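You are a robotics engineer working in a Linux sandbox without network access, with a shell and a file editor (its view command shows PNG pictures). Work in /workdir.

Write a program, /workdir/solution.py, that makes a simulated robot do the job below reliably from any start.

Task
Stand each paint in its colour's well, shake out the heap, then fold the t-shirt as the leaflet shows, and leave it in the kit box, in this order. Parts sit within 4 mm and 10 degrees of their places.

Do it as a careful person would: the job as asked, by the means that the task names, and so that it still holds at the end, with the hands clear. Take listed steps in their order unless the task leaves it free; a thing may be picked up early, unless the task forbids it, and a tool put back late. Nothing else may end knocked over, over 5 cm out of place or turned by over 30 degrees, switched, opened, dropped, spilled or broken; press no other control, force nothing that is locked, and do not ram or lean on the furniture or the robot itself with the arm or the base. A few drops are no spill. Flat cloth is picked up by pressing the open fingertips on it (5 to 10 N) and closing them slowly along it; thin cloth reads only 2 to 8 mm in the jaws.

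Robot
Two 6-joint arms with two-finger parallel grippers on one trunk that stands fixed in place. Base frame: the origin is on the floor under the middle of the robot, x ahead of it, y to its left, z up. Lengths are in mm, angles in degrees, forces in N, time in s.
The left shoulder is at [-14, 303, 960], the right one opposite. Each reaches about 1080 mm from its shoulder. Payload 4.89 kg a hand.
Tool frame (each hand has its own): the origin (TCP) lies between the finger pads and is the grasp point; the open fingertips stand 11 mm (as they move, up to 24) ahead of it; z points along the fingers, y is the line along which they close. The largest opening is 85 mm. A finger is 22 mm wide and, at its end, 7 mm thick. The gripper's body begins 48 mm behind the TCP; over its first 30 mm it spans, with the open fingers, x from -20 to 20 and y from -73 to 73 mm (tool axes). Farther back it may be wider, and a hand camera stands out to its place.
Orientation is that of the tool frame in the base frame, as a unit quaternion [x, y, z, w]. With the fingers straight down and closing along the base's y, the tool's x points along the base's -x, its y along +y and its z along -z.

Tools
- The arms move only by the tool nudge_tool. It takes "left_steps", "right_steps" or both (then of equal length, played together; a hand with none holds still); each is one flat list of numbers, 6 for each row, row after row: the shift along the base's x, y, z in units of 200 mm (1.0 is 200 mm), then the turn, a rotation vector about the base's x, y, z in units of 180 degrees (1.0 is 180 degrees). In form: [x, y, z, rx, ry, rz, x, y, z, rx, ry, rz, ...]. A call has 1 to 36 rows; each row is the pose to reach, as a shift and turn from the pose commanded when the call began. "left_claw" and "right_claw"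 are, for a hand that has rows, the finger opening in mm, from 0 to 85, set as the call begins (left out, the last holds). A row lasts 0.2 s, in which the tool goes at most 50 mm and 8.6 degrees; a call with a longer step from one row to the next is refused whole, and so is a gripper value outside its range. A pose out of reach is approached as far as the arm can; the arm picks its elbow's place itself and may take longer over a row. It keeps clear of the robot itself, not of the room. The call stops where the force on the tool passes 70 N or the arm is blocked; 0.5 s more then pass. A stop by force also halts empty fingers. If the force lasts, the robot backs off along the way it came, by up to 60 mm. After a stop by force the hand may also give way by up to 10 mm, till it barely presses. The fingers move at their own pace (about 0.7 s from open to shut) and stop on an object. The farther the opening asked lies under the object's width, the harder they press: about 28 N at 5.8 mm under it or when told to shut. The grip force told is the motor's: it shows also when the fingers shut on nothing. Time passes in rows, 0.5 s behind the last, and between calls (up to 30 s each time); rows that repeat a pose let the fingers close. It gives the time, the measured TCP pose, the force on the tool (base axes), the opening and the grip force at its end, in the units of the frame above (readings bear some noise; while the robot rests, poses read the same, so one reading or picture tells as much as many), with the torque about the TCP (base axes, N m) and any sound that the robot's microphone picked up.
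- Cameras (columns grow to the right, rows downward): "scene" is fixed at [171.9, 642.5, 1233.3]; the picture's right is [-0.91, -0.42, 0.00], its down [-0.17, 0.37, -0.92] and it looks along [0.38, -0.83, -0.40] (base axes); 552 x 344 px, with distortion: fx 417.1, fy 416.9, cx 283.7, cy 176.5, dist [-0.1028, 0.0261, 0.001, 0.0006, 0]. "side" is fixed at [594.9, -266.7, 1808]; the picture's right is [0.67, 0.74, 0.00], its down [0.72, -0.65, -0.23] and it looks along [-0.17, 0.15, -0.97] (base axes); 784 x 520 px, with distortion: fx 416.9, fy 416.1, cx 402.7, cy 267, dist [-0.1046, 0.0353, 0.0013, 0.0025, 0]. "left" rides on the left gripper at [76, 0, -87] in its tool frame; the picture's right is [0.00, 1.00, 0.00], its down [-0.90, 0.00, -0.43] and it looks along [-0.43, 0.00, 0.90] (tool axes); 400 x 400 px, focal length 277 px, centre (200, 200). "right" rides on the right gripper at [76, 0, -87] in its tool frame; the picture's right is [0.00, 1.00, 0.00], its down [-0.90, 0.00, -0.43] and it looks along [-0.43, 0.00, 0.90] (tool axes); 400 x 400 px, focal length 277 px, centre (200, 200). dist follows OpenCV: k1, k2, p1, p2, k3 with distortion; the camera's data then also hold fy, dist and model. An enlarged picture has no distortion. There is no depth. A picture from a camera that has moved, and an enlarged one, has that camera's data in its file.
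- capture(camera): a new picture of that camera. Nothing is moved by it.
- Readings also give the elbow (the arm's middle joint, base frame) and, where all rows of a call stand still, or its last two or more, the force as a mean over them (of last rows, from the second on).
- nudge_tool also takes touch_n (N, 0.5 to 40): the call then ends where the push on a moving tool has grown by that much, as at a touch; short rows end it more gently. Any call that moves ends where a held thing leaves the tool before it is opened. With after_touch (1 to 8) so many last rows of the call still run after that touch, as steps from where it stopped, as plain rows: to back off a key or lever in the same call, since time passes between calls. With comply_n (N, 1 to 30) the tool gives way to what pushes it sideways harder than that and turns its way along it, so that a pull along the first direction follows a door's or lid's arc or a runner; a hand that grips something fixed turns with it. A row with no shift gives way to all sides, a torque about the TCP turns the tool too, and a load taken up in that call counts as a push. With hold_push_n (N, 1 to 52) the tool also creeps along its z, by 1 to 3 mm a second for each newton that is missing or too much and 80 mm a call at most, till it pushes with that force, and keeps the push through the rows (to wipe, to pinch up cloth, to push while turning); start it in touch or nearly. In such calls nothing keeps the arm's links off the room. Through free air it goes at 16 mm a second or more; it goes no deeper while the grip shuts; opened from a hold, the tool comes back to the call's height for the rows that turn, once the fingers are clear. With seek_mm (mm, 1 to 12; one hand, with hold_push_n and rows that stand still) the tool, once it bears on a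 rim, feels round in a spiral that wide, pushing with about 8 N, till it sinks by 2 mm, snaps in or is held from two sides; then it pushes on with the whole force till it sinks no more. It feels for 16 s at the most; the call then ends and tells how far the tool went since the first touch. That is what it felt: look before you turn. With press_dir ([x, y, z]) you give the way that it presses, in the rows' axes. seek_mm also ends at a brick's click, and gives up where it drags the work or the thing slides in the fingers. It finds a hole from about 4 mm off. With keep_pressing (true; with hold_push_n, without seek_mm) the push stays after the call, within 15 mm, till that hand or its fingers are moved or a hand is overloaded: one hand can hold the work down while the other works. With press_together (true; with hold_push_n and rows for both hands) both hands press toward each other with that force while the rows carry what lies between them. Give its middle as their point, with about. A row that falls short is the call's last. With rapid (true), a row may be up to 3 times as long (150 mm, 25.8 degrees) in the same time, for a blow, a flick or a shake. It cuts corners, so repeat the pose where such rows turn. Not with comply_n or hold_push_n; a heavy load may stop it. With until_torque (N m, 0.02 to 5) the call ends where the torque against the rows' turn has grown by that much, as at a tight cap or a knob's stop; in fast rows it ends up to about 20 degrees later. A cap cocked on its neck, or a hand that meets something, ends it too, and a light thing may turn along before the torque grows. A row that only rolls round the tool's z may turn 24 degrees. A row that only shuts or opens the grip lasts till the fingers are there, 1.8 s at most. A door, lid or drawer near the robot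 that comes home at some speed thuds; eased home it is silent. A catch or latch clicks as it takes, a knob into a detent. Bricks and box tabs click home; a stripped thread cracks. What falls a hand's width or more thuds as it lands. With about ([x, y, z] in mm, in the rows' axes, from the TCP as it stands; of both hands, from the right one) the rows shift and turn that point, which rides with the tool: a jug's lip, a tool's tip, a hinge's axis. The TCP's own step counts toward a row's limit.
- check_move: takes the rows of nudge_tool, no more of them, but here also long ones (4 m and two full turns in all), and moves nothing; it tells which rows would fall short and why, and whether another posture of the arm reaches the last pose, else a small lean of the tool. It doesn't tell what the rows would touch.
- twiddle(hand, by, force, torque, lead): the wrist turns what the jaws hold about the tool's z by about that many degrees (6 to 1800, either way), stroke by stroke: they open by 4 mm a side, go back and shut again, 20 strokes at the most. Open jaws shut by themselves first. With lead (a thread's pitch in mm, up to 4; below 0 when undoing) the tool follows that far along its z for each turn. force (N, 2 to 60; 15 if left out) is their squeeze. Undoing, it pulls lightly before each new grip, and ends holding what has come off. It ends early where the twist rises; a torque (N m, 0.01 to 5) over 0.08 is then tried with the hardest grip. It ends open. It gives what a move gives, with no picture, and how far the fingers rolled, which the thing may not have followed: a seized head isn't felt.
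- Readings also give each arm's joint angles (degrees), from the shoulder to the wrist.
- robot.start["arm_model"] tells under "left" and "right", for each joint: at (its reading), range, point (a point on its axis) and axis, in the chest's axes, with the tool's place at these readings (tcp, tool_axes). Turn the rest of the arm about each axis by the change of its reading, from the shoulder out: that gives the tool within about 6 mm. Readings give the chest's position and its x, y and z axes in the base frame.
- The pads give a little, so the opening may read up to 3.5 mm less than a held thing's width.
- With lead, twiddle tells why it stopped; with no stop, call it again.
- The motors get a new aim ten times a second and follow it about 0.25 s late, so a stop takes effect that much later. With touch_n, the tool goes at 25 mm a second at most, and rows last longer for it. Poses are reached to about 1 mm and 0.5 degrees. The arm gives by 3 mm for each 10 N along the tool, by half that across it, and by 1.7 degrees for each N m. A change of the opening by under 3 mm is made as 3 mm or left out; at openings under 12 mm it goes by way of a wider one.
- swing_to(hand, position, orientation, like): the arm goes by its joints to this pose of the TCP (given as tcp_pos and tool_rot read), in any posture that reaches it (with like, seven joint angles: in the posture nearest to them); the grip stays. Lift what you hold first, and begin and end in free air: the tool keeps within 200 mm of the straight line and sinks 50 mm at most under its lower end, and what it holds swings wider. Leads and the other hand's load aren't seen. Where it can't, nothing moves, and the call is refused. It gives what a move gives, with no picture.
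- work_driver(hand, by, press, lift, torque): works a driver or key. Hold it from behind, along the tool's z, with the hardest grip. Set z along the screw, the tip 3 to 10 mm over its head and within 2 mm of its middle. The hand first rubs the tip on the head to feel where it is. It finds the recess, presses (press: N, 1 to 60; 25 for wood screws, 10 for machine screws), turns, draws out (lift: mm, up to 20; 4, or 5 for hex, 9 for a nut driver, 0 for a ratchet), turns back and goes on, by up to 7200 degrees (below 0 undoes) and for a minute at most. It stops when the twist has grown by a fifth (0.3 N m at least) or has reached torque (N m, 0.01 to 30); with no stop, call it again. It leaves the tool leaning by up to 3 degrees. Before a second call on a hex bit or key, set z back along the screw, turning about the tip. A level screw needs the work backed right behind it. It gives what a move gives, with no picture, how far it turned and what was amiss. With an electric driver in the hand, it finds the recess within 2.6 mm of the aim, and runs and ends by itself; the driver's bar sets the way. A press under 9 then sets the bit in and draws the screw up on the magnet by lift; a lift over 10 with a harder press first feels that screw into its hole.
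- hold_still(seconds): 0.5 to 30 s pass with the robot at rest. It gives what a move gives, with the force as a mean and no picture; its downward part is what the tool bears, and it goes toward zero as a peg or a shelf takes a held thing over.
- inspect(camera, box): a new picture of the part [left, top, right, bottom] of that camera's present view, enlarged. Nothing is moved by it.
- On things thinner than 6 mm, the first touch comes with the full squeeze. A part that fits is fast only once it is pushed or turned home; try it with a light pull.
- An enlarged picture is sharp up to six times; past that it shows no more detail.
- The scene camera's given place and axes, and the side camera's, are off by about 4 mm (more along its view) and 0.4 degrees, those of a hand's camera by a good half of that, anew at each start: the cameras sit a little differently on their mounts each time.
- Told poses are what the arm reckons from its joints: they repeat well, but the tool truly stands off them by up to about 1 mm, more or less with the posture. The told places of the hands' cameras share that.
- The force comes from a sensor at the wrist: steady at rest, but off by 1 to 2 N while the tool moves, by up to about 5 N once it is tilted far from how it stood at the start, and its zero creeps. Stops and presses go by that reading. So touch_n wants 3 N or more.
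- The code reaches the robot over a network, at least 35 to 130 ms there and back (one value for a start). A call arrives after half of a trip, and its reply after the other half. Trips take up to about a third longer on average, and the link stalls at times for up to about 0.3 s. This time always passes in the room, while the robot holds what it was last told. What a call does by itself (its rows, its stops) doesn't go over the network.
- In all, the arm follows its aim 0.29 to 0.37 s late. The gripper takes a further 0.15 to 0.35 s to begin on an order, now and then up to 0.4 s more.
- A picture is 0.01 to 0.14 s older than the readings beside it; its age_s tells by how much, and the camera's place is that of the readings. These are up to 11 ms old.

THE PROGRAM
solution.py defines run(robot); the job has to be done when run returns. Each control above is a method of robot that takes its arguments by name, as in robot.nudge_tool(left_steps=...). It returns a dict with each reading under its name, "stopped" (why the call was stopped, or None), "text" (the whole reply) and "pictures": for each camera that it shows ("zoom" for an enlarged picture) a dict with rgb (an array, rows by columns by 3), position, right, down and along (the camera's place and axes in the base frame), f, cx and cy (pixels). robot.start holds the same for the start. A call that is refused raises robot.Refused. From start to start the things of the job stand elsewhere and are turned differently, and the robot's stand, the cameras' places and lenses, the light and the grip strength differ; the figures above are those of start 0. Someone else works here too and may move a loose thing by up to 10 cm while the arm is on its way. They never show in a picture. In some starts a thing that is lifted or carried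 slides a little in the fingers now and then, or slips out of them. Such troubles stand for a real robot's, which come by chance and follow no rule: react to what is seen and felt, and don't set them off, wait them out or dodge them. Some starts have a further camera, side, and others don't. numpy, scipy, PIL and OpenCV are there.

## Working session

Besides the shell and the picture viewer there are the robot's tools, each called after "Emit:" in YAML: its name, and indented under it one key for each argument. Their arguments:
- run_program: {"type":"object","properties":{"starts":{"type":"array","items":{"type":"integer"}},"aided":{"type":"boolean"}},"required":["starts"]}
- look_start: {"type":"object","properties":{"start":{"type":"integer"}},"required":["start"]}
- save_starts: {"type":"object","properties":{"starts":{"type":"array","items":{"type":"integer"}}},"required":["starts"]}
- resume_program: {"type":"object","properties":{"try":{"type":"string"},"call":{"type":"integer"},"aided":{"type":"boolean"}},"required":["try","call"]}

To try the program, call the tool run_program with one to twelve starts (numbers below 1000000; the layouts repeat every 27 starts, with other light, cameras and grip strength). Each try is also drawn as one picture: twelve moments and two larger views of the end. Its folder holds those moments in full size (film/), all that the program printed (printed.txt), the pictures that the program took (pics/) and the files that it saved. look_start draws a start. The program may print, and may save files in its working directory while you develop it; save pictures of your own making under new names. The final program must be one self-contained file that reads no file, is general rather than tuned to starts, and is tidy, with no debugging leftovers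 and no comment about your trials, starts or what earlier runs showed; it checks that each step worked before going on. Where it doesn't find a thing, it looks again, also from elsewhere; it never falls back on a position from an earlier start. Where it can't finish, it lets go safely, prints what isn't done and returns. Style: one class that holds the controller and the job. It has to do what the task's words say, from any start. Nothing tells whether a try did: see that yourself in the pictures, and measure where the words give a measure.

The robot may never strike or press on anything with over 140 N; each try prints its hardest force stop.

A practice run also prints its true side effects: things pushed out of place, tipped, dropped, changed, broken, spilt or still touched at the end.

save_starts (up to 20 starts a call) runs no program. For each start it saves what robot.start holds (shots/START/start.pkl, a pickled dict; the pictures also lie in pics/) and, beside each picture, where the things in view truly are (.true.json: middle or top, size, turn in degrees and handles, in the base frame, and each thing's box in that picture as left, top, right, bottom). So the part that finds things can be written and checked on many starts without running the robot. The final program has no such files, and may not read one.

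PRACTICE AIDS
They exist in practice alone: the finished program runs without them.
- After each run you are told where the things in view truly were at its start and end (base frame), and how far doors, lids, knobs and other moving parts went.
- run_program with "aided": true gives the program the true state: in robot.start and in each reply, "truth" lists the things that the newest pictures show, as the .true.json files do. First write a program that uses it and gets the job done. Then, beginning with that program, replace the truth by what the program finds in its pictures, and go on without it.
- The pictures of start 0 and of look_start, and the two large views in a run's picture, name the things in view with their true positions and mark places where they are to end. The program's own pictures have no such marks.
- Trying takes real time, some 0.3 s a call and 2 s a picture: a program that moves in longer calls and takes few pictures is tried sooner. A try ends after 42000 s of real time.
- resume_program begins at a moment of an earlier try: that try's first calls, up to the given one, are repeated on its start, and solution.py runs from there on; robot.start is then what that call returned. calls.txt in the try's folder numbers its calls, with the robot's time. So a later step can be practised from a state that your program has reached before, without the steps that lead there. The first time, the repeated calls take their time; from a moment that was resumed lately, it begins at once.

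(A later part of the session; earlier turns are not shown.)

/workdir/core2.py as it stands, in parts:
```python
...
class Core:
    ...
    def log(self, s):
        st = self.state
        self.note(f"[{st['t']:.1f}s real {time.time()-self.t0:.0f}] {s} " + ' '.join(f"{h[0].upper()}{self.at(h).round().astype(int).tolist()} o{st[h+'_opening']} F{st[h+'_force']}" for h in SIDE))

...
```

Emit:
run_program:
  starts: [0,20,12,6,3,8,23,14,18,7,1,13]
  aided: true

```text
start 0: the program ran to its end; ended at 99 s after 42 calls; force stops 1, the hardest at 151 N; side effects: none; picture: runs/007_start0/film.png
truly, at the start (base frame, mm): kit box middle [421.0, -195.0, 757.0], turned 64.0 degrees; red fabric paint middle [460.0, -141.0, 766.0], turned 64.0 degrees; orange fabric paint middle [468.0, -291.0, 766.0], turned 64.0 degrees; green fabric paint middle [430.0, -199.0, 766.0], turned 64.0 degrees; blue fabric paint middle [530.0, -172.0, 766.0], turned 64.0 degrees; purple fabric paint middle [399.0, -255.0, 766.0], turned 64.0 degrees; black fabric paint middle [503.0, -232.0, 766.0], turned 64.0 degrees; kit box inside top [443.0, -206.0, 745.0], turned 64.0 degrees; yellow t-shirt middle [874.0, -281.0, 772.0], its own corners (two of the hem, then the upper outer ends) [[794.0, -280.0, 741.0], [867.0, -277.0, 741.0], [917.0, -382.0, 741.0], [823.0, -200.0, 741.0]], the middle of its top edge [956.0, -308.0, 745.0], 20% lying open; stamping kit leaflet middle [788.0, 123.0, 873.0], turned -87.0 degrees
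truly, at the end (base frame, mm): kit box middle [421.0, -195.0, 757.0], turned 64.0 degrees; red fabric paint middle [460.0, -141.0, 766.0], turned 64.0 degrees; orange fabric paint middle [468.0, -291.0, 766.0], turned 64.0 degrees; green fabric paint middle [430.0, -199.0, 766.0], turned 64.0 degrees; blue fabric paint middle [530.0, -172.0, 766.0], turned 64.0 degrees; purple fabric paint middle [399.0, -255.0, 766.0], turned 64.0 degrees; black fabric paint middle [503.0, -232.0, 766.0], turned 64.0 degrees; kit box inside top [443.0, -206.0, 745.0], turned 64.0 degrees; yellow t-shirt middle [473.0, 570.0, 758.0], its own corners (two of the hem, then the upper outer ends) [[544.0, 543.0, 758.0], [544.0, 589.0, 741.0], [442.0, 579.0, 741.0], [309.0, 540.0, 750.0]], the middle of its top edge [489.0, 468.0, 743.0], 29% lying open

start 20: the program ran to its end; ended at 19 s after 9 calls; force stops 0; side effects: stamped tee is still touched; picture: runs/007_start20/film.png
truly, at the start (base frame, mm): kit box middle [499.0, -127.0, 757.0], turned -78.0 degrees; red fabric paint middle [502.0, -194.0, 766.0], turned -78.0 degrees; orange fabric paint middle [403.0, -80.0, 766.0], turned -78.0 degrees; green fabric paint middle [489.0, -129.0, 766.0], turned -78.0 degrees; blue fabric paint middle [428.0, -212.0, 766.0], turned -78.0 degrees; purple fabric paint middle [479.0, -66.0, 766.0], turned -78.0 degrees; black fabric paint middle [412.0, -148.0, 766.0], turned -78.0 degrees; kit box inside top [475.0, -132.0, 745.0], turned -78.0 degrees; yellow t-shirt middle [901.0, -181.0, 772.0], its own corners (two of the hem, then the upper outer ends) [[823.0, -195.0, 741.0], [894.0, -178.0, 741.0], [962.0, -273.0, 741.0], [837.0, -112.0, 741.0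]], the middle of its top edge [987.0, -193.0, 745.0], 21% lying open; stamping kit leaflet middle [838.0, 217.0, 873.0], turned -97.0 degrees
truly, at the end (base frame, mm): kit box middle [499.0, -127.0, 757.0], turned -78.0 degrees; red fabric paint middle [502.0, -194.0, 766.0], turned -78.0 degrees; orange fabric paint middle [403.0, -80.0, 766.0], turned -78.0 degrees; green fabric paint middle [489.0, -129.0, 766.0], turned -78.0 degrees; blue fabric paint middle [428.0, -212.0, 766.0], turned -78.0 degrees; purple fabric paint middle [479.0, -66.0, 766.0], turned -78.0 degrees; black fabric paint middle [412.0, -148.0, 766.0], turned -78.0 degrees; kit box inside top [475.0, -132.0, 745.0], turned -78.0 degrees; yellow t-shirt middle [904.0, -189.0, 768.0], its own corners (two of the hem, then the upper outer ends) [[823.0, -196.0, 742.0], [899.0, -187.0, 741.0], [968.0, -276.0, 741.0], [837.0, -112.0, 741.0]], the middle of its top edge [988.0, -194.0, 745.0], 21% lying open

start 12: the program ran to its end; ended at 16 s after 9 calls; force stops 0; side effects: stamped tee is still touched; picture: runs/007_start12/film.png
truly, at the start (base frame, mm): kit box middle [359.0, -24.0, 757.0], turned 90.0 degrees; red fabric paint middle [372.0, 41.0, 766.0], turned 90.0 degrees; orange fabric paint middle [443.0, -91.0, 766.0], turned 90.0 degrees; green fabric paint middle [369.0, -25.0, 766.0], turned 90.0 degrees; blue fabric paint middle [448.0, 43.0, 766.0], turned 90.0 degrees; purple fabric paint middle [365.0, -88.0, 766.0], turned 90.0 degrees; black fabric paint middle [449.0, -23.0, 766.0], turned 90.0 degrees; kit box inside top [384.0, -25.0, 745.0], turned 90.0 degrees; yellow t-shirt middle [821.0, -130.0, 772.0], its own corners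 (two of the hem, then the upper outer ends) [[742.0, -127.0, 741.0], [815.0, -126.0, 741.0], [860.0, -233.0, 741.0], [774.0, -48.0, 741.0]], the middle of its top edge [902.0, -161.0, 745.0], 20% lying open; stamping kit leaflet middle [786.0, 276.0, 873.0], turned -94.0 degrees
truly, at the end (base frame, mm): kit box middle [359.0, -24.0, 757.0], turned 90.0 degrees; red fabric paint middle [372.0, 41.0, 766.0], turned 90.0 degrees; orange fabric paint middle [443.0, -91.0, 766.0], turned 90.0 degrees; green fabric paint middle [369.0, -25.0, 766.0], turned 90.0 degrees; blue fabric paint middle [448.0, 43.0, 766.0], turned 90.0 degrees; purple fabric paint middle [365.0, -88.0, 766.0], turned 90.0 degrees; black fabric paint middle [449.0, -23.0, 766.0], turned 90.0 degrees; kit box inside top [384.0, -25.0, 745.0], turned 90.0 degrees; yellow t-shirt middle [823.0, -143.0, 768.0], its own corners (two of the hem, then the upper outer ends) [[741.0, -130.0, 742.0], [818.0, -140.0, 741.0], [868.0, -243.0, 741.0], [774.0, -48.0, 741.0]], the middle of its top edge [904.0, -162.0, 745.0], 22% lying open

start 6: the program ran to its end; ended at 225 s after 126 calls; force stops 3, the hardest at 79 N; side effects: none; picture: runs/007_start6/film.png
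truly, at the start (base frame, mm): kit box middle [454.0, -55.0, 757.0], turned -175.0 degrees; red fabric paint middle [387.0, -49.0, 766.0], turned -175.0 degrees; orange fabric paint middle [513.0, 34.0, 766.0], turned -175.0 degrees; green fabric paint middle [453.0, -45.0, 766.0], turned -175.0 degrees; blue fabric paint middle [379.0, 27.0, 766.0], turned -175.0 degrees; purple fabric paint middle [517.0, -44.0, 766.0], turned -175.0 degrees; black fabric paint middle [445.0, 34.0, 766.0], turned -175.0 degrees; kit box inside top [452.0, -30.0, 745.0], turned -175.0 degrees; yellow t-shirt middle [879.0, -109.0, 772.0], its own corners (two of the hem, then the upper outer ends) [[805.0, -138.0, 741.0], [871.0, -108.0, 741.0], [956.0, -188.0, 741.0], [803.0, -53.0, 741.0]], the middle of its top edge [966.0, -105.0, 745.0], 20% lying open; stamping kit leaflet middle [836.0, 192.0, 873.0], turned -104.0 degrees
truly, at the end (base frame, mm): kit box middle [425.0, -93.0, 773.0], turned 152.0 degrees; red fabric paint middle [343.0, -163.0, 773.0], turned 53.0 degrees; orange fabric paint middle [478.0, -225.0, 774.0], turned 103.0 degrees; green fabric paint middle [396.0, -191.0, 773.0], turned 73.0 degrees; blue fabric paint middle [369.0, -177.0, 773.0], turned 91.0 degrees; purple fabric paint middle [448.0, -219.0, 773.0], turned 108.0 degrees; black fabric paint middle [425.0, -199.0, 774.0], turned 151.0 degrees; kit box inside top [437.0, -70.0, 764.0], turned 152.0 degrees; yellow t-shirt middle [420.0, 2.0, 751.0], its own corners (two of the hem, then the upper outer ends) [[489.0, -32.0, 763.0], [477.0, 79.0, 770.0], [497.0, -63.0, 744.0], [299.0, 20.0, 742.0]], the middle of its top edge [444.0, 3.0, 747.0], 27% lying open

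start 3: the program ran to its end; ended at 191 s after 98 calls; force stops 1, the hardest at 70 N; side effects: stamped tee is still touched; picture: runs/007_start3/film.png
truly, at the start (base frame, mm): kit box middle [600.0, -18.0, 757.0], turned 1.0 degrees; red fabric paint middle [666.0, -29.0, 766.0], turned 1.0 degrees; orange fabric paint middle [535.0, -102.0, 766.0], turned 1.0 degrees; green fabric paint middle [600.0, -28.0, 766.0], turned 1.0 degrees; blue fabric paint middle [669.0, -105.0, 766.0], turned 1.0 degrees; purple fabric paint middle [536.0, -24.0, 766.0], turned 1.0 degrees; black fabric paint middle [603.0, -108.0, 766.0], turned 1.0 degrees; kit box inside top [600.0, -43.0, 745.0], turned 1.0 degrees; yellow t-shirt middle [955.0, -121.0, 772.0], its own corners (two of the hem, then the upper outer ends) [[876.0, -110.0, 741.0], [949.0, -116.0, 741.0], [985.0, -227.0, 741.0], [915.0, -35.0, 741.0]], the middle of its top edge [1033.0, -159.0, 745.0], 20% lying open; stamping kit leaflet middle [880.0, 286.0, 873.0], turned -84.0 degrees
truly, at the end (base frame, mm): kit box middle [637.0, -144.0, 757.0], turned -5.0 degrees; red fabric paint middle [702.0, -160.0, 766.0], turned -4.0 degrees; orange fabric paint middle [573.0, -221.0, 766.0], turned -2.0 degrees; green fabric paint middle [641.0, -150.0, 766.0], turned -4.0 degrees; blue fabric paint middle [707.0, -231.0, 766.0], turned -4.0 degrees; purple fabric paint middle [575.0, -144.0, 766.0], turned -4.0 degrees; black fabric paint middle [642.0, -229.0, 766.0], turned -2.0 degrees; kit box inside top [635.0, -169.0, 745.0], turned -5.0 degrees; yellow t-shirt middle [597.0, 121.0, 759.0], its own corners (two of the hem, then the upper outer ends) [[659.0, 35.0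, 776.0], [606.0, 6.0, 767.0], [545.0, 63.0, 741.0], [479.0, 102.0, 744.0]], the middle of its top edge [609.0, 275.0, 756.0], 33% lying open; stamping kit leaflet middle [880.0, 286.0, 873.0], turned -84.0 degrees
EXC

start 8: the program ran to its end; ended at 233 s after 138 calls; force stops 1, the hardest at 95 N; side effects: none; picture: runs/007_start8/film.png
truly, at the start (base frame, mm): kit box middle [429.0, 59.0, 757.0], turned -90.0 degrees; red fabric paint middle [418.0, -7.0, 766.0], turned -90.0 degrees; orange fabric paint middle [345.0, 124.0, 766.0], turned -90.0 degrees; green fabric paint middle [419.0, 59.0, 766.0], turned -90.0 degrees; blue fabric paint middle [342.0, -10.0, 766.0], turned -90.0 degrees; purple fabric paint middle [423.0, 123.0, 766.0], turned -90.0 degrees; black fabric paint middle [339.0, 56.0, 766.0], turned -90.0 degrees; kit box inside top [404.0, 59.0, 745.0], turned -90.0 degrees; yellow t-shirt middle [862.0, 17.0, 772.0], its own corners (two of the hem, then the upper outer ends) [[787.0, -9.0, 741.0], [855.0, 18.0, 741.0], [936.0, -65.0, 741.0], [789.0, 76.0, 741.0]], the middle of its top edge [949.0, 17.0, 745.0], 21% lying open; stamping kit leaflet middle [826.0, 462.0, 873.0], turned -94.0 degrees
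truly, at the end (base frame, mm): kit box middle [409.0, 15.0, 757.0], turned -104.0 degrees; red fabric paint middle [377.0, -40.0, 766.0], turned -107.0 degrees; orange fabric paint middle [343.0, 108.0, 766.0], turned -105.0 degrees; green fabric paint middle [399.0, 21.0, 766.0], turned -104.0 degrees; blue fabric paint middle [302.0, -21.0, 766.0], turned -106.0 degrees; purple fabric paint middle [418.0, 83.0, 766.0], turned -103.0 degrees; black fabric paint middle [310.0, 41.0, 766.0], turned -101.0 degrees; kit box inside top [385.0, 21.0, 745.0], turned -104.0 degrees; yellow t-shirt middle [434.0, 34.0, 782.0], its own corners (two of the hem, then the upper outer ends) [[490.0, 80.0, 770.0], [560.0, 100.0, 772.0], [414.0, 50.0, 746.0], [399.0, -19.0, 803.0]], the middle of its top edge [451.0, -28.0, 773.0], 25% lying open

start 23: the program ran to its end; ended at 218 s after 121 calls; force stops 3, the hardest at 140 N; side effects: none; picture: runs/007_start23/film.png
truly, at the start (base frame, mm): kit box middle [550.0, 143.0, 757.0], turned -132.0 degrees; red fabric paint middle [497.0, 102.0, 766.0], turned -132.0 degrees; orange fabric paint middle [531.0, 248.0, 766.0], turned -132.0 degrees; green fabric paint middle [542.0, 150.0, 766.0], turned -132.0 degrees; blue fabric paint middle [439.0, 151.0, 766.0], turned -132.0 degrees; purple fabric paint middle [588.0, 195.0, 766.0], turned -132.0 degrees; black fabric paint middle [481.0, 202.0, 766.0], turned -132.0 degrees; kit box inside top [531.0, 160.0, 745.0], turned -132.0 degrees; yellow t-shirt middle [948.0, 6.0, 772.0], its own corners (two of the hem, then the upper outer ends) [[869.0, 10.0, 741.0], [942.0, 11.0, 741.0], [987.0, -97.0, 741.0], [901.0, 88.0, 745.0]],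 the middle of its top edge [1029.0, -25.0, 745.0], 21% lying open; stamping kit leaflet middle [903.0, 293.0, 873.0], turned -87.0 degrees
truly, at the end (base frame, mm): kit box middle [577.0, 229.0, 761.0], turned -40.0 degrees; red fabric paint middle [573.0, 52.0, 767.0], turned -71.0 degrees; orange fabric paint middle [492.0, 168.0, 765.0], turned -40.0 degrees; green fabric paint middle [531.0, 93.0, 769.0], turned -78.0 degrees; blue fabric paint middle [550.0, 71.0, 768.0], turned -56.0 degrees; purple fabric paint middle [482.0, 129.0, 771.0], turned -126.0 degrees; black fabric paint middle [511.0, 116.0, 770.0], turned -99.0 degrees; kit box inside top [561.0, 210.0, 749.0], turned -40.0 degrees; yellow t-shirt middle [430.0, 262.0, 771.0], its own corners (two of the hem, then the upper outer ends) [[391.0, 201.0, 803.0], [322.0, 275.0, 745.0], [437.0, 223.0, 744.0], [450.0, 414.0, 757.0]], the middle of its top edge [518.0, 252.0, 742.0], 23% lying open

start 14: the program ran to its end; ended at 192 s after 112 calls; force stops 0; side effects: none; picture: runs/007_start14/film.png
truly, at the start (base frame, mm): kit box middle [543.0, 123.0, 757.0], turned 156.0 degrees; red fabric paint middle [488.0, 161.0, 766.0], turned 156.0 degrees; orange fabric paint middle [638.0, 172.0, 766.0], turned 156.0 degrees; green fabric paint middle [547.0, 132.0, 766.0], turned 156.0 degrees; blue fabric paint middle [517.0, 231.0, 766.0], turned 156.0 degrees; purple fabric paint middle [604.0, 102.0, 766.0], turned 156.0 degrees; black fabric paint middle [578.0, 206.0, 766.0], turned 156.0 degrees; kit box inside top [553.0, 146.0, 745.0], turned 156.0 degrees; yellow t-shirt middle [891.0, -125.0, 772.0], its own corners (two of the hem, then the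 upper outer ends) [[813.0, -137.0, 741.0], [884.0, -122.0, 741.0], [949.0, -219.0, 741.0], [829.0, -54.0, 741.0]], the middle of its top edge [977.0, -140.0, 745.0], 20% lying open; stamping kit leaflet middle [858.0, 215.0, 873.0], turned -86.0 degrees
truly, at the end (base frame, mm): kit box middle [543.0, 123.0, 757.0], turned 156.0 degrees; red fabric paint middle [474.0, 163.0, 766.0], turned 144.0 degrees; orange fabric paint middle [638.0, 172.0, 766.0], turned 156.0 degrees; green fabric paint middle [545.0, 121.0, 766.0], turned -169.0 degrees; blue fabric paint middle [517.0, 231.0, 766.0], turned 156.0 degrees; purple fabric paint middle [604.0, 102.0, 766.0], turned 156.0 degrees; black fabric paint middle [516.0, 139.0, 766.0], turned 171.0 degrees; kit box inside top [553.0, 146.0, 745.0], turned 156.0 degrees; yellow t-shirt middle [540.0, 104.0, 779.0], its own corners (two of the hem, then the upper outer ends) [[618.0, 258.0, 755.0], [485.0, 149.0, 755.0], [427.0, 61.0, 746.0], [560.0, -36.0, 782.0]], the middle of its top edge [516.0, 102.0, 754.0], 24% lying open; stamping kit leaflet middle [858.0, 215.0, 873.0], turned -86.0 degrees

start 18: the program ran to its end; ended at 14 s after 10 calls; force stops 0; side effects: stamped tee is still touched; picture: runs/007_start18/film.png
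truly, at the start (base frame, mm): kit box middle [461.0, 93.0, 757.0], turned 38.0 degrees; red fabric paint middle [521.0, 124.0, 766.0], turned 38.0 degrees; orange fabric paint middle [460.0, -14.0, 766.0], turned 38.0 degrees; green fabric paint middle [467.0, 85.0, 766.0], turned 38.0 degrees; blue fabric paint middle [569.0, 65.0, 766.0], turned 38.0 degrees; purple fabric paint middle [414.0, 49.0, 766.0], turned 38.0 degrees; black fabric paint middle [518.0, 23.0, 766.0], turned 38.0 degrees; kit box inside top [476.0, 73.0, 745.0], turned 38.0 degrees; yellow t-shirt middle [933.0, 34.0, 772.0], its own corners (two of the hem, then the upper outer ends) [[854.0, 31.0, 741.0], [926.0, 38.0, 741.0], [981.0, -65.0, 741.0], [879.0, 112.0, 741.0]], the middle of its top edge [1017.0, 11.0, 745.0], 21% lying open; stamping kit leaflet middle [803.0, 419.0, 873.0], turned -85.0 degrees
truly, at the end (base frame, mm): kit box middle [461.0, 93.0, 757.0], turned 38.0 degrees; red fabric paint middle [521.0, 124.0, 766.0], turned 38.0 degrees; orange fabric paint middle [460.0, -14.0, 766.0], turned 38.0 degrees; green fabric paint middle [467.0, 85.0, 766.0], turned 38.0 degrees; blue fabric paint middle [569.0, 65.0, 766.0], turned 38.0 degrees; purple fabric paint middle [414.0, 49.0, 766.0], turned 38.0 degrees; black fabric paint middle [518.0, 23.0, 766.0], turned 38.0 degrees; kit box inside top [476.0, 73.0, 745.0], turned 38.0 degrees; yellow t-shirt middle [938.0, 18.0, 767.0], its own corners (two of the hem, then the upper outer ends) [[854.0, 28.0, 741.0], [936.0, 18.0, 741.0], [993.0, -80.0, 741.0], [879.0, 112.0, 741.0]], the middle of its top edge [1022.0, 7.0, 745.0], 23% lying open

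start 7: the program ran to its end; ended at 60 s after 28 calls; force stops 1, the hardest at 80 N; side effects: none; picture: runs/007_start7/film.png
truly, at the start (base frame, mm): kit box middle [353.0, 42.0, 757.0], turned -13.0 degrees; red fabric paint middle [415.0, 15.0, 766.0], turned -13.0 degrees; orange fabric paint middle [270.0, -24.0, 766.0], turned -13.0 degrees; green fabric paint middle [351.0, 32.0, 766.0], turned -13.0 degrees; blue fabric paint middle [399.0, -59.0, 766.0], turned -13.0 degrees; purple fabric paint middle [290.0, 51.0, 766.0], turned -13.0 degrees; black fabric paint middle [334.0, -46.0, 766.0], turned -13.0 degrees; kit box inside top [347.0, 18.0, 745.0], turned -13.0 degrees; yellow t-shirt middle [855.0, -136.0, 772.0], its own corners (two of the hem, then the upper outer ends) [[777.0, -147.0, 741.0], [848.0, -133.0, 741.0], [912.0, -231.0, 741.0], [795.0, -64.0, 741.0]], the middle of its top edge [941.0, -153.0, 745.0], 21% lying open; stamping kit leaflet middle [754.0, 343.0, 873.0], turned -105.0 degrees
truly, at the end (base frame, mm): kit box middle [353.0, 42.0, 757.0], turned -13.0 degrees; red fabric paint middle [415.0, 15.0, 766.0], turned -13.0 degrees; orange fabric paint middle [270.0, -24.0, 766.0], turned -13.0 degrees; green fabric paint middle [351.0, 32.0, 766.0], turned -13.0 degrees; blue fabric paint middle [399.0, -59.0, 766.0], turned -13.0 degrees; purple fabric paint middle [290.0, 51.0, 766.0], turned -13.0 degrees; black fabric paint middle [334.0, -46.0, 766.0], turned -13.0 degrees; kit box inside top [347.0, 18.0, 745.0], turned -13.0 degrees; yellow t-shirt middle [857.0, -142.0, 769.0], its own corners (two of the hem, then the upper outer ends) [[777.0, -147.0, 741.0], [854.0,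 -142.0, 741.0], [919.0, -256.0, 747.0], [795.0, -64.0, 741.0]], the middle of its top edge [942.0, -153.0, 745.0], 22% lying open
solution.py:425: RuntimeWarning: Mean of empty slice.
  inw = unit(xy[m].mean(0) - p)
  ret = um.true_divide(
EXC

start 1: the program ran to its end; ended at 207 s after 101 calls; force stops 0; side effects: stamped tee is still touched; picture: runs/007_start1/film.png
truly, at the start (base frame, mm): kit box middle [463.0, 46.0, 757.0], turned 165.0 degrees; red fabric paint middle [402.0, 75.0, 766.0], turned 165.0 degrees; orange fabric paint middle [549.0, 110.0, 766.0], turned 165.0 degrees; green fabric paint middle [466.0, 56.0, 766.0], turned 165.0 degrees; blue fabric paint middle [420.0, 149.0, 766.0], turned 165.0 degrees; purple fabric paint middle [526.0, 35.0, 766.0], turned 165.0 degrees; black fabric paint middle [485.0, 133.0, 766.0], turned 165.0 degrees; kit box inside top [470.0, 70.0, 745.0], turned 165.0 degrees; yellow t-shirt middle [858.0, -222.0, 772.0], its own corners (two of the hem, then the upper outer ends) [[781.0, -201.0, 741.0], [853.0, -217.0, 741.0], [873.0, -331.0, 741.0], [830.0, -132.0, 741.0]], the middle of its top edge [930.0, -270.0, 745.0], 21% lying open; stamping kit leaflet middle [816.0, 207.0, 873.0], turned -80.0 degrees
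truly, at the end (base frame, mm): kit box middle [467.0, 43.0, 757.0], turned 164.0 degrees; red fabric paint middle [407.0, 73.0, 766.0], turned 164.0 degrees; orange fabric paint middle [554.0, 106.0, 766.0], turned 164.0 degrees; green fabric paint middle [470.0, 53.0, 766.0], turned 164.0 degrees; blue fabric paint middle [426.0, 147.0, 766.0], turned 164.0 degrees; purple fabric paint middle [530.0, 32.0, 766.0], turned 164.0 degrees; black fabric paint middle [490.0, 131.0, 766.0], turned 164.0 degrees; kit box inside top [474.0, 67.0, 745.0], turned 164.0 degrees; yellow t-shirt middle [473.0, 302.0, 760.0], its own corners (two of the hem, then the upper outer ends) [[354.0, 283.0, 741.0], [521.0, 143.0, 748.0], [470.0, 224.0, 753.0], [399.0, 496.0, 747.0]], the middle of its top edge [546.0, 415.0, 753.0], 36% lying open
EXC

start 13: the program ran to its end; ended at 16 s after 9 calls; force stops 0; side effects: stamped tee is still touched; picture: runs/007_start13/film.png
truly, at the start (base frame, mm): kit box middle [469.0, 41.0, 757.0], turned -84.0 degrees; red fabric paint middle [464.0, -26.0, 766.0], turned -84.0 degrees; orange fabric paint middle [379.0, 98.0, 766.0], turned -84.0 degrees; green fabric paint middle [459.0, 40.0, 766.0], turned -84.0 degrees; blue fabric paint middle [388.0, -36.0, 766.0], turned -84.0 degrees; purple fabric paint middle [457.0, 104.0, 766.0], turned -84.0 degrees; black fabric paint middle [380.0, 30.0, 766.0], turned -84.0 degrees; kit box inside top [444.0, 38.0, 745.0], turned -84.0 degrees; yellow t-shirt middle [832.0, -72.0, 772.0], its own corners (two of the hem, then the upper outer ends) [[753.0, -80.0, 741.0], [825.0, -68.0, 741.0], [886.0, -168.0, 741.0], [773.0, 2.0, 741.0]], the middle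 of its top edge [916.0, -90.0, 745.0], 21% lying open; stamping kit leaflet middle [806.0, 245.0, 873.0], turned -88.0 degrees
truly, at the end (base frame, mm): kit box middle [469.0, 41.0, 757.0], turned -84.0 degrees; red fabric paint middle [464.0, -26.0, 766.0], turned -84.0 degrees; orange fabric paint middle [379.0, 98.0, 766.0], turned -84.0 degrees; green fabric paint middle [459.0, 40.0, 766.0], turned -84.0 degrees; blue fabric paint middle [388.0, -36.0, 766.0], turned -84.0 degrees; purple fabric paint middle [457.0, 104.0, 766.0], turned -84.0 degrees; black fabric paint middle [380.0, 30.0, 766.0], turned -84.0 degrees; kit box inside top [444.0, 38.0, 745.0], turned -84.0 degrees; yellow t-shirt middle [835.0, -85.0, 767.0], its own corners (two of the hem, then the upper outer ends) [[753.0, -82.0, 742.0], [831.0, -85.0, 741.0], [896.0, -178.0, 741.0], [773.0, 2.0, 741.0]], the middle of its top edge [919.0, -92.0, 745.0], 22% lying open; stamping kit leaflet middle [806.0, 245.0, 873.0], turned -88.0 degrees
```

```bash
cd /workdir && for k in 20 12 18 13 7; do echo "== $k"; grep -v "shirt\|spot" runs/007_start$k/log.txt | sed 's/L\[[^R]*R\[/R[/' | cut -c1-120 | head -7; done; echo; cut -c1-175 runs/007_start0/log.txt
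```

```text
== 20
variant 20 ('plain', 5, 'hem', 'perp', 'wide')
[8.0s real 33] pressed 5.6 R[935, -274, 768, 27, 0, 0] o30.4 F[0.0, -0.2, 6.1]
[13.8s real 183] pinched R[935, -273, 767, 27, 0, 0] o1.6 F[0.0, 1.2, 4.0]
[16.7s real 253] pressed 10.1 R[935, -274, 768, 27, 0, 0] o30.7 F[-1.3, -0.2, 9.6]
[19.3s real 344] pinched R[935, -274, 767, 27, 0, 0] o0.0 F[-0.2, 1.2, 7.1]
== 12
variant 12 ('back', 30, 'three', 'perp', 'wide')
[5.8s real 35] pressed 6.3 R[835, -228, 768, 14, 0, 0] o30.0 F[-1.4, -0.4, 6.5]
[11.5s real 185] pinched R[834, -227, 767, 14, 0, 0] o1.2 F[-0.7, 0.5, 4.7]
[14.2s real 262] pressed 9.5 R[835, -227, 768, 14, 0, 0] o30.4 F[-2.3, -0.9, 9.6]
[15.9s real 323] pinched R[835, -227, 768, 14, 0, 0] o0.0 F[-0.1, 0.6, 6.9]
== 18
variant 18 ('fling', 15, 'three', 'perp', 'perp')
[5.7s real 26] pressed 2.3 R[957, -62, 768, 20, 19, 7] o30.2 F[-0.4, 0.4, 1.6]
[6.6s real 44] pressed 4.9 R[957, -62, 768, 20, 19, 7] o30.2 F[-0.5, 0.1, 4.2]
[8.7s real 95] pinched R[956, -61, 768, 20, 19, 7] o0.0 F[-0.5, 1.1, 4.5]
[12.0s real 168] pressed 8.0 R[956, -62, 770, 20, 19, 7] o29.9 F[-1.2, 0.6, 6.9]
[13.7s real 212] pinched R[957, -60, 771, 20, 19, 7] o1.4 F[-1.0, 2.4, 7.1]
== 13
variant 13 ('back', 5, 'hem', 'perp', 'perp')
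[5.5s real 32] pressed 5.7 R[859, -166, 767, 23, 0, 0] o30.4 F[-0.7, -0.4, 5.2]
[11.1s real 180] pinched R[859, -167, 766, 23, 0, 0] o1.2 F[0.1, 0.1, 3.0]
[14.2s real 263] pressed 8.6 R[859, -167, 768, 23, 0, 0] o30.4 F[-1.8, -1.5, 8.5]
[15.8s real 320] pinched R[859, -166, 768, 23, 0, 0] o1.6 F[-1.4, 1.7, 7.1]
== 7
variant 7 ('back', 15, 'three', 'para', 'wide')
[5.8s real 33] pressed 7.6 R[886, -231, 768, 24, 0, 0] o30.0 F[-1.4, 0.0, 6.9]
[11.5s real 206] pinched R[885, -230, 766, 24, 0, 0] o1.7 F[-0.4, 1.4, 4.0]
[19.6s real 302] shaken R[493, 22, 1460, -30, 18, 19] o0.8 F[-0.7, -0.7, -0.3]
  stopped: stopped in row 16 (left hand): the force on the tool passed its limit at 80 N (the reading
[32.8s real 345] air grasp R[493, 22, 1459, -30, 18, 18] o0.8 F[-1.4, 0.2, -0.8]
[38.5s real 362] pair R[499, 150, 1184, -65, 0, 0] o0.8 F[-0.5, 0.5, 0.3]

    shirt [[794, -280, 741], [867, -277, 741], [917, -382, 741], [823, -200, 741]] [956.0, -308.0, 745.0] 0.2 851.0
variant 0 ('back', 5, 'cuff', 'perp', 'perp')
spot (np.float64(5.301439031482733), array([240., 310.], dtype=float32), 0, np.float32(30.362799), np.float64(787.4642849044012), np.float64(273.1300056749533))
    shirt [[794, -280, 741], [867, -277, 741], [917, -382, 741], [823, -200, 741]] [956.0, -308.0, 745.0] 0.2 851.0
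[6.2s real 27] pressed 7.2 L[526, 520, 1359, 0, -12, 0] o85.1 F[0.7, 0.7, 0.5] R[890, -378, 768, 17, 0, 0] o30.0 F[-1.3, 0.1, 7.3]
[12.0s real 177] pinched L[526, 520, 1359, 0, -12, 0] o85.1 F[0.6, 0.5, 0.0] R[891, -377, 767, 17, 0, 0] o1.7 F[-0.8, 1.1, 5.4]
[20.6s real 266] shaken L[526, 520, 1359, 0, -12, 0] o85.1 F[0.6, 0.5, 0.4] R[492, 22, 1459, -30, 18, 18] o0.0 F[0.3, -0.4, 0.5]
    shirt [[794, -280, 741], [885, -323, 742], [979, -402, 741], [824, -200, 741]] [926.0, -358.0, 742.0] 0.25 817.0
    shirt [[794, -280, 741], [885, -323, 742], [979, -402, 741], [824, -200, 741]] [926.0, -358.0, 742.0] 0.25 817.0
  stopped: stopped in row 18 (left hand): the force on the tool passed its limit at 151 N (the readin
    shirt [[794, -280, 741], [885, -323, 742], [979, -402, 741], [824, -200, 741]] [926.0, -358.0, 742.0] 0.25 817.0
[33.8s real 307] air grasp L[756, -160, 772, -84, 6, -59] o0.0 F[-1.1, 0.0, -2.6] R[492, 22, 1459, -30, 18, 18] o0.0 F[0.4, 0.2, 0.7]
[39.0s real 324] pair L[519, 683, 1184, -90, 0, 0] o0.0 F[0.2, -0.3, -0.2] R[520, -63, 1183, -65, 0, 0] o0.0 F[-0.3, 0.4, 0.4]
[43.3s real 337] taut 835 L[520, 772, 1184, -90, 0, 0] o0.0 F[-0.1, 0.0, -0.1] R[520, -63, 1183, -65, 0, 0] o0.0 F[-0.3, 0.4, 0.9]
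    shirt [[794, -280, 741], [885, -323, 742], [979, -402, 741], [824, -200, 741]] [926.0, -358.0, 742.0] 0.25 817.0
[54.0s real 369] laid L[314, 723, 789, -90, -8, -1] o0.0 F[0.6, 0.3, 0.4] R[312, -102, 790, -65, 0, 0] o0.0 F[0.4, -0.1, 0.4]
[59.2s real 385] view L[495, 310, 1279, 0, -12, 0] o85.1 F[1.2, 0.7, 0.3] R[312, -103, 790, -65, 0, 0] o0.0 F[0.3, 0.1, 0.0]
    shirt [[794, -280, 741], [885, -323, 742], [979, -402, 741], [824, -200, 741]] [926.0, -358.0, 742.0] 0.25 817.0
[63.6s real 414] pressed 3.8 L[844, -183, 768, -71, 9, -25] o29.7 F[-0.9, 0.0, 2.5] R[312, -103, 790, -65, 0, 0] o0.0 F[0.3, 0.1, 0.0]
[69.3s real 539] pinched L[844, -184, 769, -71, 9, -25] o2.6 F[-1.2, -0.3, 2.0] R[312, -103, 790, -65, 0, 0] o0.0 F[0.6, 0.1, 0.2]
[77.0s real 665] pair L[520, 516, 1182, 160, 0, 0] o2.6 F[-0.2, 0.0, -0.5] R[520, 105, 1183, -65, 0, 0] o0.0 F[0.2, -0.1, -0.4]
[81.3s real 722] taut 500 L[520, 606, 1181, 160, 0, 0] o2.6 F[0.0, -0.3, -0.1] R[520, 105, 1183, -65, 0, 0] o0.0 F[0.3, 0.2, 0.0]
    shirt [[619, 552, 768], [616, 600, 741], [522, 580, 741], [684, 548, 1085]] [659.0, 482.0, 873.0] 0.21 1106.0
[92.5s real 890] laid L[317, 558, 775, 160, -14, -7] o2.6 F[0.8, 1.0, 2.1] R[311, 65, 776, -65, 0, 0] o0.0 F[0.4, 0.5, 0.5]
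[99.2s real 945] view L[496, 309, 1278, 0, -12, 0] o85.1 F[1.0, 0.4, 0.3] R[560, -520, 1101, 0, 0, 0] o32.0 F[0.5, 0.3, -0.1]
    shirt [[544, 543, 758], [544, 589, 741], [442, 579, 741], [309, 540, 750]] [489.0, 468.0, 743.0] 0.29 801.0
```

```bash
cd /workdir && cat > lg.py <<'E'
import sys,re
for d in sys.argv[2:]:
    print('==',d)
    n=int(sys.argv[1]); out=[]; last=None
    for l in open(f'runs/{d}/log.txt'):
        l=l.rstrip()
        if l.startswith('spot'): continue
        if 'shirt' in l:
            l=l.replace(', ',',').replace('.0,',',').replace('.0]',']').replace('    shirt','  S')
            if l==last: continue
            last=l
        else:
            l=re.sub(r' real \d+','',l); l=re.sub(r' F\[[^\]]*\]','',l).replace(', ',',')
            if 'pressed' in l: l=l.split(' L[')[0]
        out.append(l[:120])
    print('\n'.join(out[:n]))
E
python lg.py 26 007_start14 007_start6 007_start8
```

```text
== 007_start14
  S [[813,-137,741],[884,-122,741],[949,-219,741],[829,-54,741]] [977,-140,745] 0.2 851.0
variant 14 ('plain',15,'hem','perp','perp')
[5.5s] pressed 6.0
[7.8s] pinched L[526,520,1359,0,-12,0] o85.1 R[923,-218,767,25,0,0] o0.8
[11.0s] pressed 8.6
[16.9s] pinched L[526,520,1360,0,-12,0] o85.1 R[923,-218,769,25,0,0] o2.7
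[25.0s] shaken L[526,520,1359,0,-12,0] o85.1 R[492,22,1457,-30,18,19] o2.3
  S [[476,-26,1264],[462,0,1317],[503,6,1426],[493,89,1025]] [489,-21,1210] 0.13 1445.0
  S [[476,-26,1264],[462,-1,1317],[503,6,1426],[492,90,1025]] [489,-21,1210] 0.13 1445.0
  S [[476,-26,1264],[462,-1,1317],[503,6,1426],[492,90,1025]] [489,-21,1210] 0.12 1445.0
[36.9s] air grasp L[491,93,1043,-85,5,-60] o2.3 R[492,22,1457,-30,18,19] o2.3
[40.9s] pair L[561,709,1184,-90,0,0] o2.3 R[560,301,1182,-65,-1,26] o1.9
[45.2s] taut 484 L[560,798,1184,-90,0,0] o2.3 R[560,302,1182,-65,-1,27] o1.9
  S [[552,685,894],[636,409,883],[562,312,1139],[559,801,1166]] [563,538,1088] 0.17 1204.0
[54.1s] laid L[351,747,790,-90,0,0] o2.3 R[355,274,790,-65,-7,-3] o2.3
[59.1s] view L[536,510,1279,0,-12,0] o85.1 R[356,273,790,-65,-7,-3] o1.9
  S [[573,671,742],[634,350,742],[353,260,748],[357,687,741]] [413,461,746] 0.65 778.0
had the cuff already
[63.3s] pressed 6.4
[69.0s] pinched L[352,662,767,104,0,0] o6.1 R[356,273,790,-65,-7,-3] o1.9
[72.1s] pair L[561,705,1181,115,0,0] o4.9 R[554,306,1181,-65,15,21] o1.9
  stopped: stopped in row 10 (left hand): the force on the tool changed by as much as was asked; the
[76.2s] taut 466 L[560,783,1181,115,0,0] o4.9 R[554,308,1181,-65,15,21] o1.9
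  S [[726,683,808],[712,369,797],[725,284,1076],[697,754,1091]] [718,513,1022] 0.13 1116.0
[86.9s] laid L[351,732,777,115,0,0] o4.9 R[354,286,776,-65,-6,4] o2.3
[92.8s] view L[536,510,1280,0,-12,0] o85.1 R[560,-520,1100,0,0,0] o31.9
== 007_start6
  S [[805,-138,741],[871,-108,741],[956,-188,741],[803,-53,741]] [966,-105,745] 0.2 851.0
variant 6 ('plain',30,'cuff','para','perp')
[5.7s] pressed 6.4
[7.8s] pinched L[526,520,1359,0,-12,0] o85.1 R[931,-193,767,38,0,1] o0.8
[10.4s] pressed 9.8
[12.1s] pinched L[526,520,1359,0,-12,0] o85.1 R[929,-193,769,37,0,0] o1.9
[20.6s] shaken L[526,520,1359,0,-12,0] o85.1 R[493,21,1458,-30,18,18] o1.6
  S [[489,34,1266],[477,7,1309],[498,-29,1070],[453,100,1034]] [527,18,991] 0.13 1448.0
  S [[489,34,1266],[477,8,1309],[498,-29,1069],[452,101,1034]] [527,18,990] 0.13 1448.0
  S [[488,33,1266],[477,6,1309],[498,-31,1070],[453,92,1033]] [527,14,991] 0.13 1448.0
[31.7s] air grasp L[451,104,1052,-85,6,-60] o1.6 R[492,21,1458,-30,18,18] o1.6
[35.0s] pair L[630,574,1184,-100,0,0] o1.6 R[562,185,1184,-75,0,8] o1.6
  stopped: stopped in row 10 (left hand): the force on the tool changed by as much as was asked; the
[39.5s] taut 474 L[645,658,1184,-100,0,0] o1.6 R[562,186,1184,-75,0,8] o1.6
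  S [[551,315,1042],[517,250,1045],[671,311,855],[628,634,1154]] [684,533,956] 0.33 1177.0
[48.3s] laid L[431,647,790,-100,0,0] o1.6 R[350,188,790,-75,0,0] o1.6
[53.5s] view L[572,396,1279,0,-12,0] o85.1 R[350,188,790,-75,0,0] o1.6
  S [[450,262,744],[450,210,742],[674,265,751],[332,462,743]] [572,485,772] 0.57 781.0
[57.2s] pressed 8.7
[62.9s] pinched L[350,448,768,-8,-14,2] o4.0 R[350,188,791,-75,0,0] o1.6
[67.1s] pair L[617,511,1183,-75,0,0] o4.0 R[569,248,1183,-75,9,13] o1.6
[72.2s] taut 351 L[634,599,1182,-75,0,0] o4.0 R[569,248,1183,-75,10,13] o1.6
  S [[681,247,939],[679,227,980],[717,265,741],[772,522,1098]] [789,473,867] 0.22 1118.0
[83.2s] laid L[417,572,778,-75,0,0] o4.0 R[364,262,776,-75,0,0] o1.6
[89.1s] view L[573,395,1278,0,-12,0] o84.8 R[559,-520,1100,0,0,0] o31.7
  S [[508,292,743],[474,264,742],[721,260,747],[412,585,748]] [657,509,752] 0.57 785.0
== 007_start8
  S [[787,-9,741],[855,18,741],[936,-65,741],[789,76,741]] [949,17,745] 0.21 851.0
variant 8 ('fling',5,'three','para','perp')
[5.4s] pressed 4.5
[6.9s] pinched L[526,520,1359,0,-12,0] o85.1 R[912,-67,766,35,3,2] o0.0
[9.4s] pressed 9.5
[15.2s] pinched L[526,520,1359,0,-12,0] o85.1 R[911,-68,768,35,3,3] o3.2
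[22.9s] shaken L[526,520,1359,0,-12,0] o85.1 R[493,22,1457,-30,18,19] o1.6
  S [[465,-1,1259],[478,4,1298],[497,-67,1093],[433,95,1050]] [562,45,1003] 0.15 1439.0
  S [[466,-1,1259],[479,4,1298],[497,-66,1094],[434,95,1050]] [562,45,1003] 0.15 1439.0
  S [[468,-5,1260],[480,0,1299],[510,-78,1096],[436,73,1048]] [560,40,1003] 0.15 1439.0
[34.0s] air grasp L[433,99,1068,-85,5,-60] o1.6 R[493,22,1457,-30,18,19] o1.6
[37.6s] pair L[561,649,1184,-90,0,0] o1.6 R[556,266,1184,-65,9,13] o1.6
  stopped: stopped in row 10 (left hand): the force on the tool changed by as much as was asked; the
[42.0s] taut 458 L[561,731,1183,-90,0,0] o1.6 R[556,267,1184,-65,9,13] o1.6
  S [[522,390,1018],[518,314,1027],[590,397,851],[537,704,1140]] [602,627,956] 0.25 1167.0
[50.9s] laid L[351,685,790,-90,0,0] o1.6 R[352,236,790,-65,0,0] o1.6
[55.8s] view L[535,460,1279,0,-12,0] o85.1 R[352,236,790,-65,0,0] o1.6
  S [[468,345,744],[456,311,742],[648,359,750],[326,547,741]] [525,576,769] 0.54 788.0
[59.4s] pressed 8.0
[62.3s] pinched L[341,531,769,-19,-13,5] o4.5 R[352,235,791,-65,0,0] o1.6
[65.3s] pair L[560,609,1180,-65,0,0] o3.8 R[560,300,1182,-65,0,26] o1.6
[69.6s] taut 388 L[560,699,1180,-65,0,0] o3.8 R[560,300,1181,-65,0,26] o1.6
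  S [[681,356,929],[674,300,964],[716,407,770],[713,666,1087]] [760,601,929] 0.23 1115.0
[77.3s] laid L[352,649,776,-65,0,0] o3.8 R[352,272,776,-65,0,0] o1.6
[83.2s] view L[536,461,1279,0,-12,0] o85.1 R[560,-519,1101,0,0,0] o31.7
  S [[478,359,742],[456,340,742],[667,387,749],[358,665,741]] [548,615,763] 0.61 787.0
```

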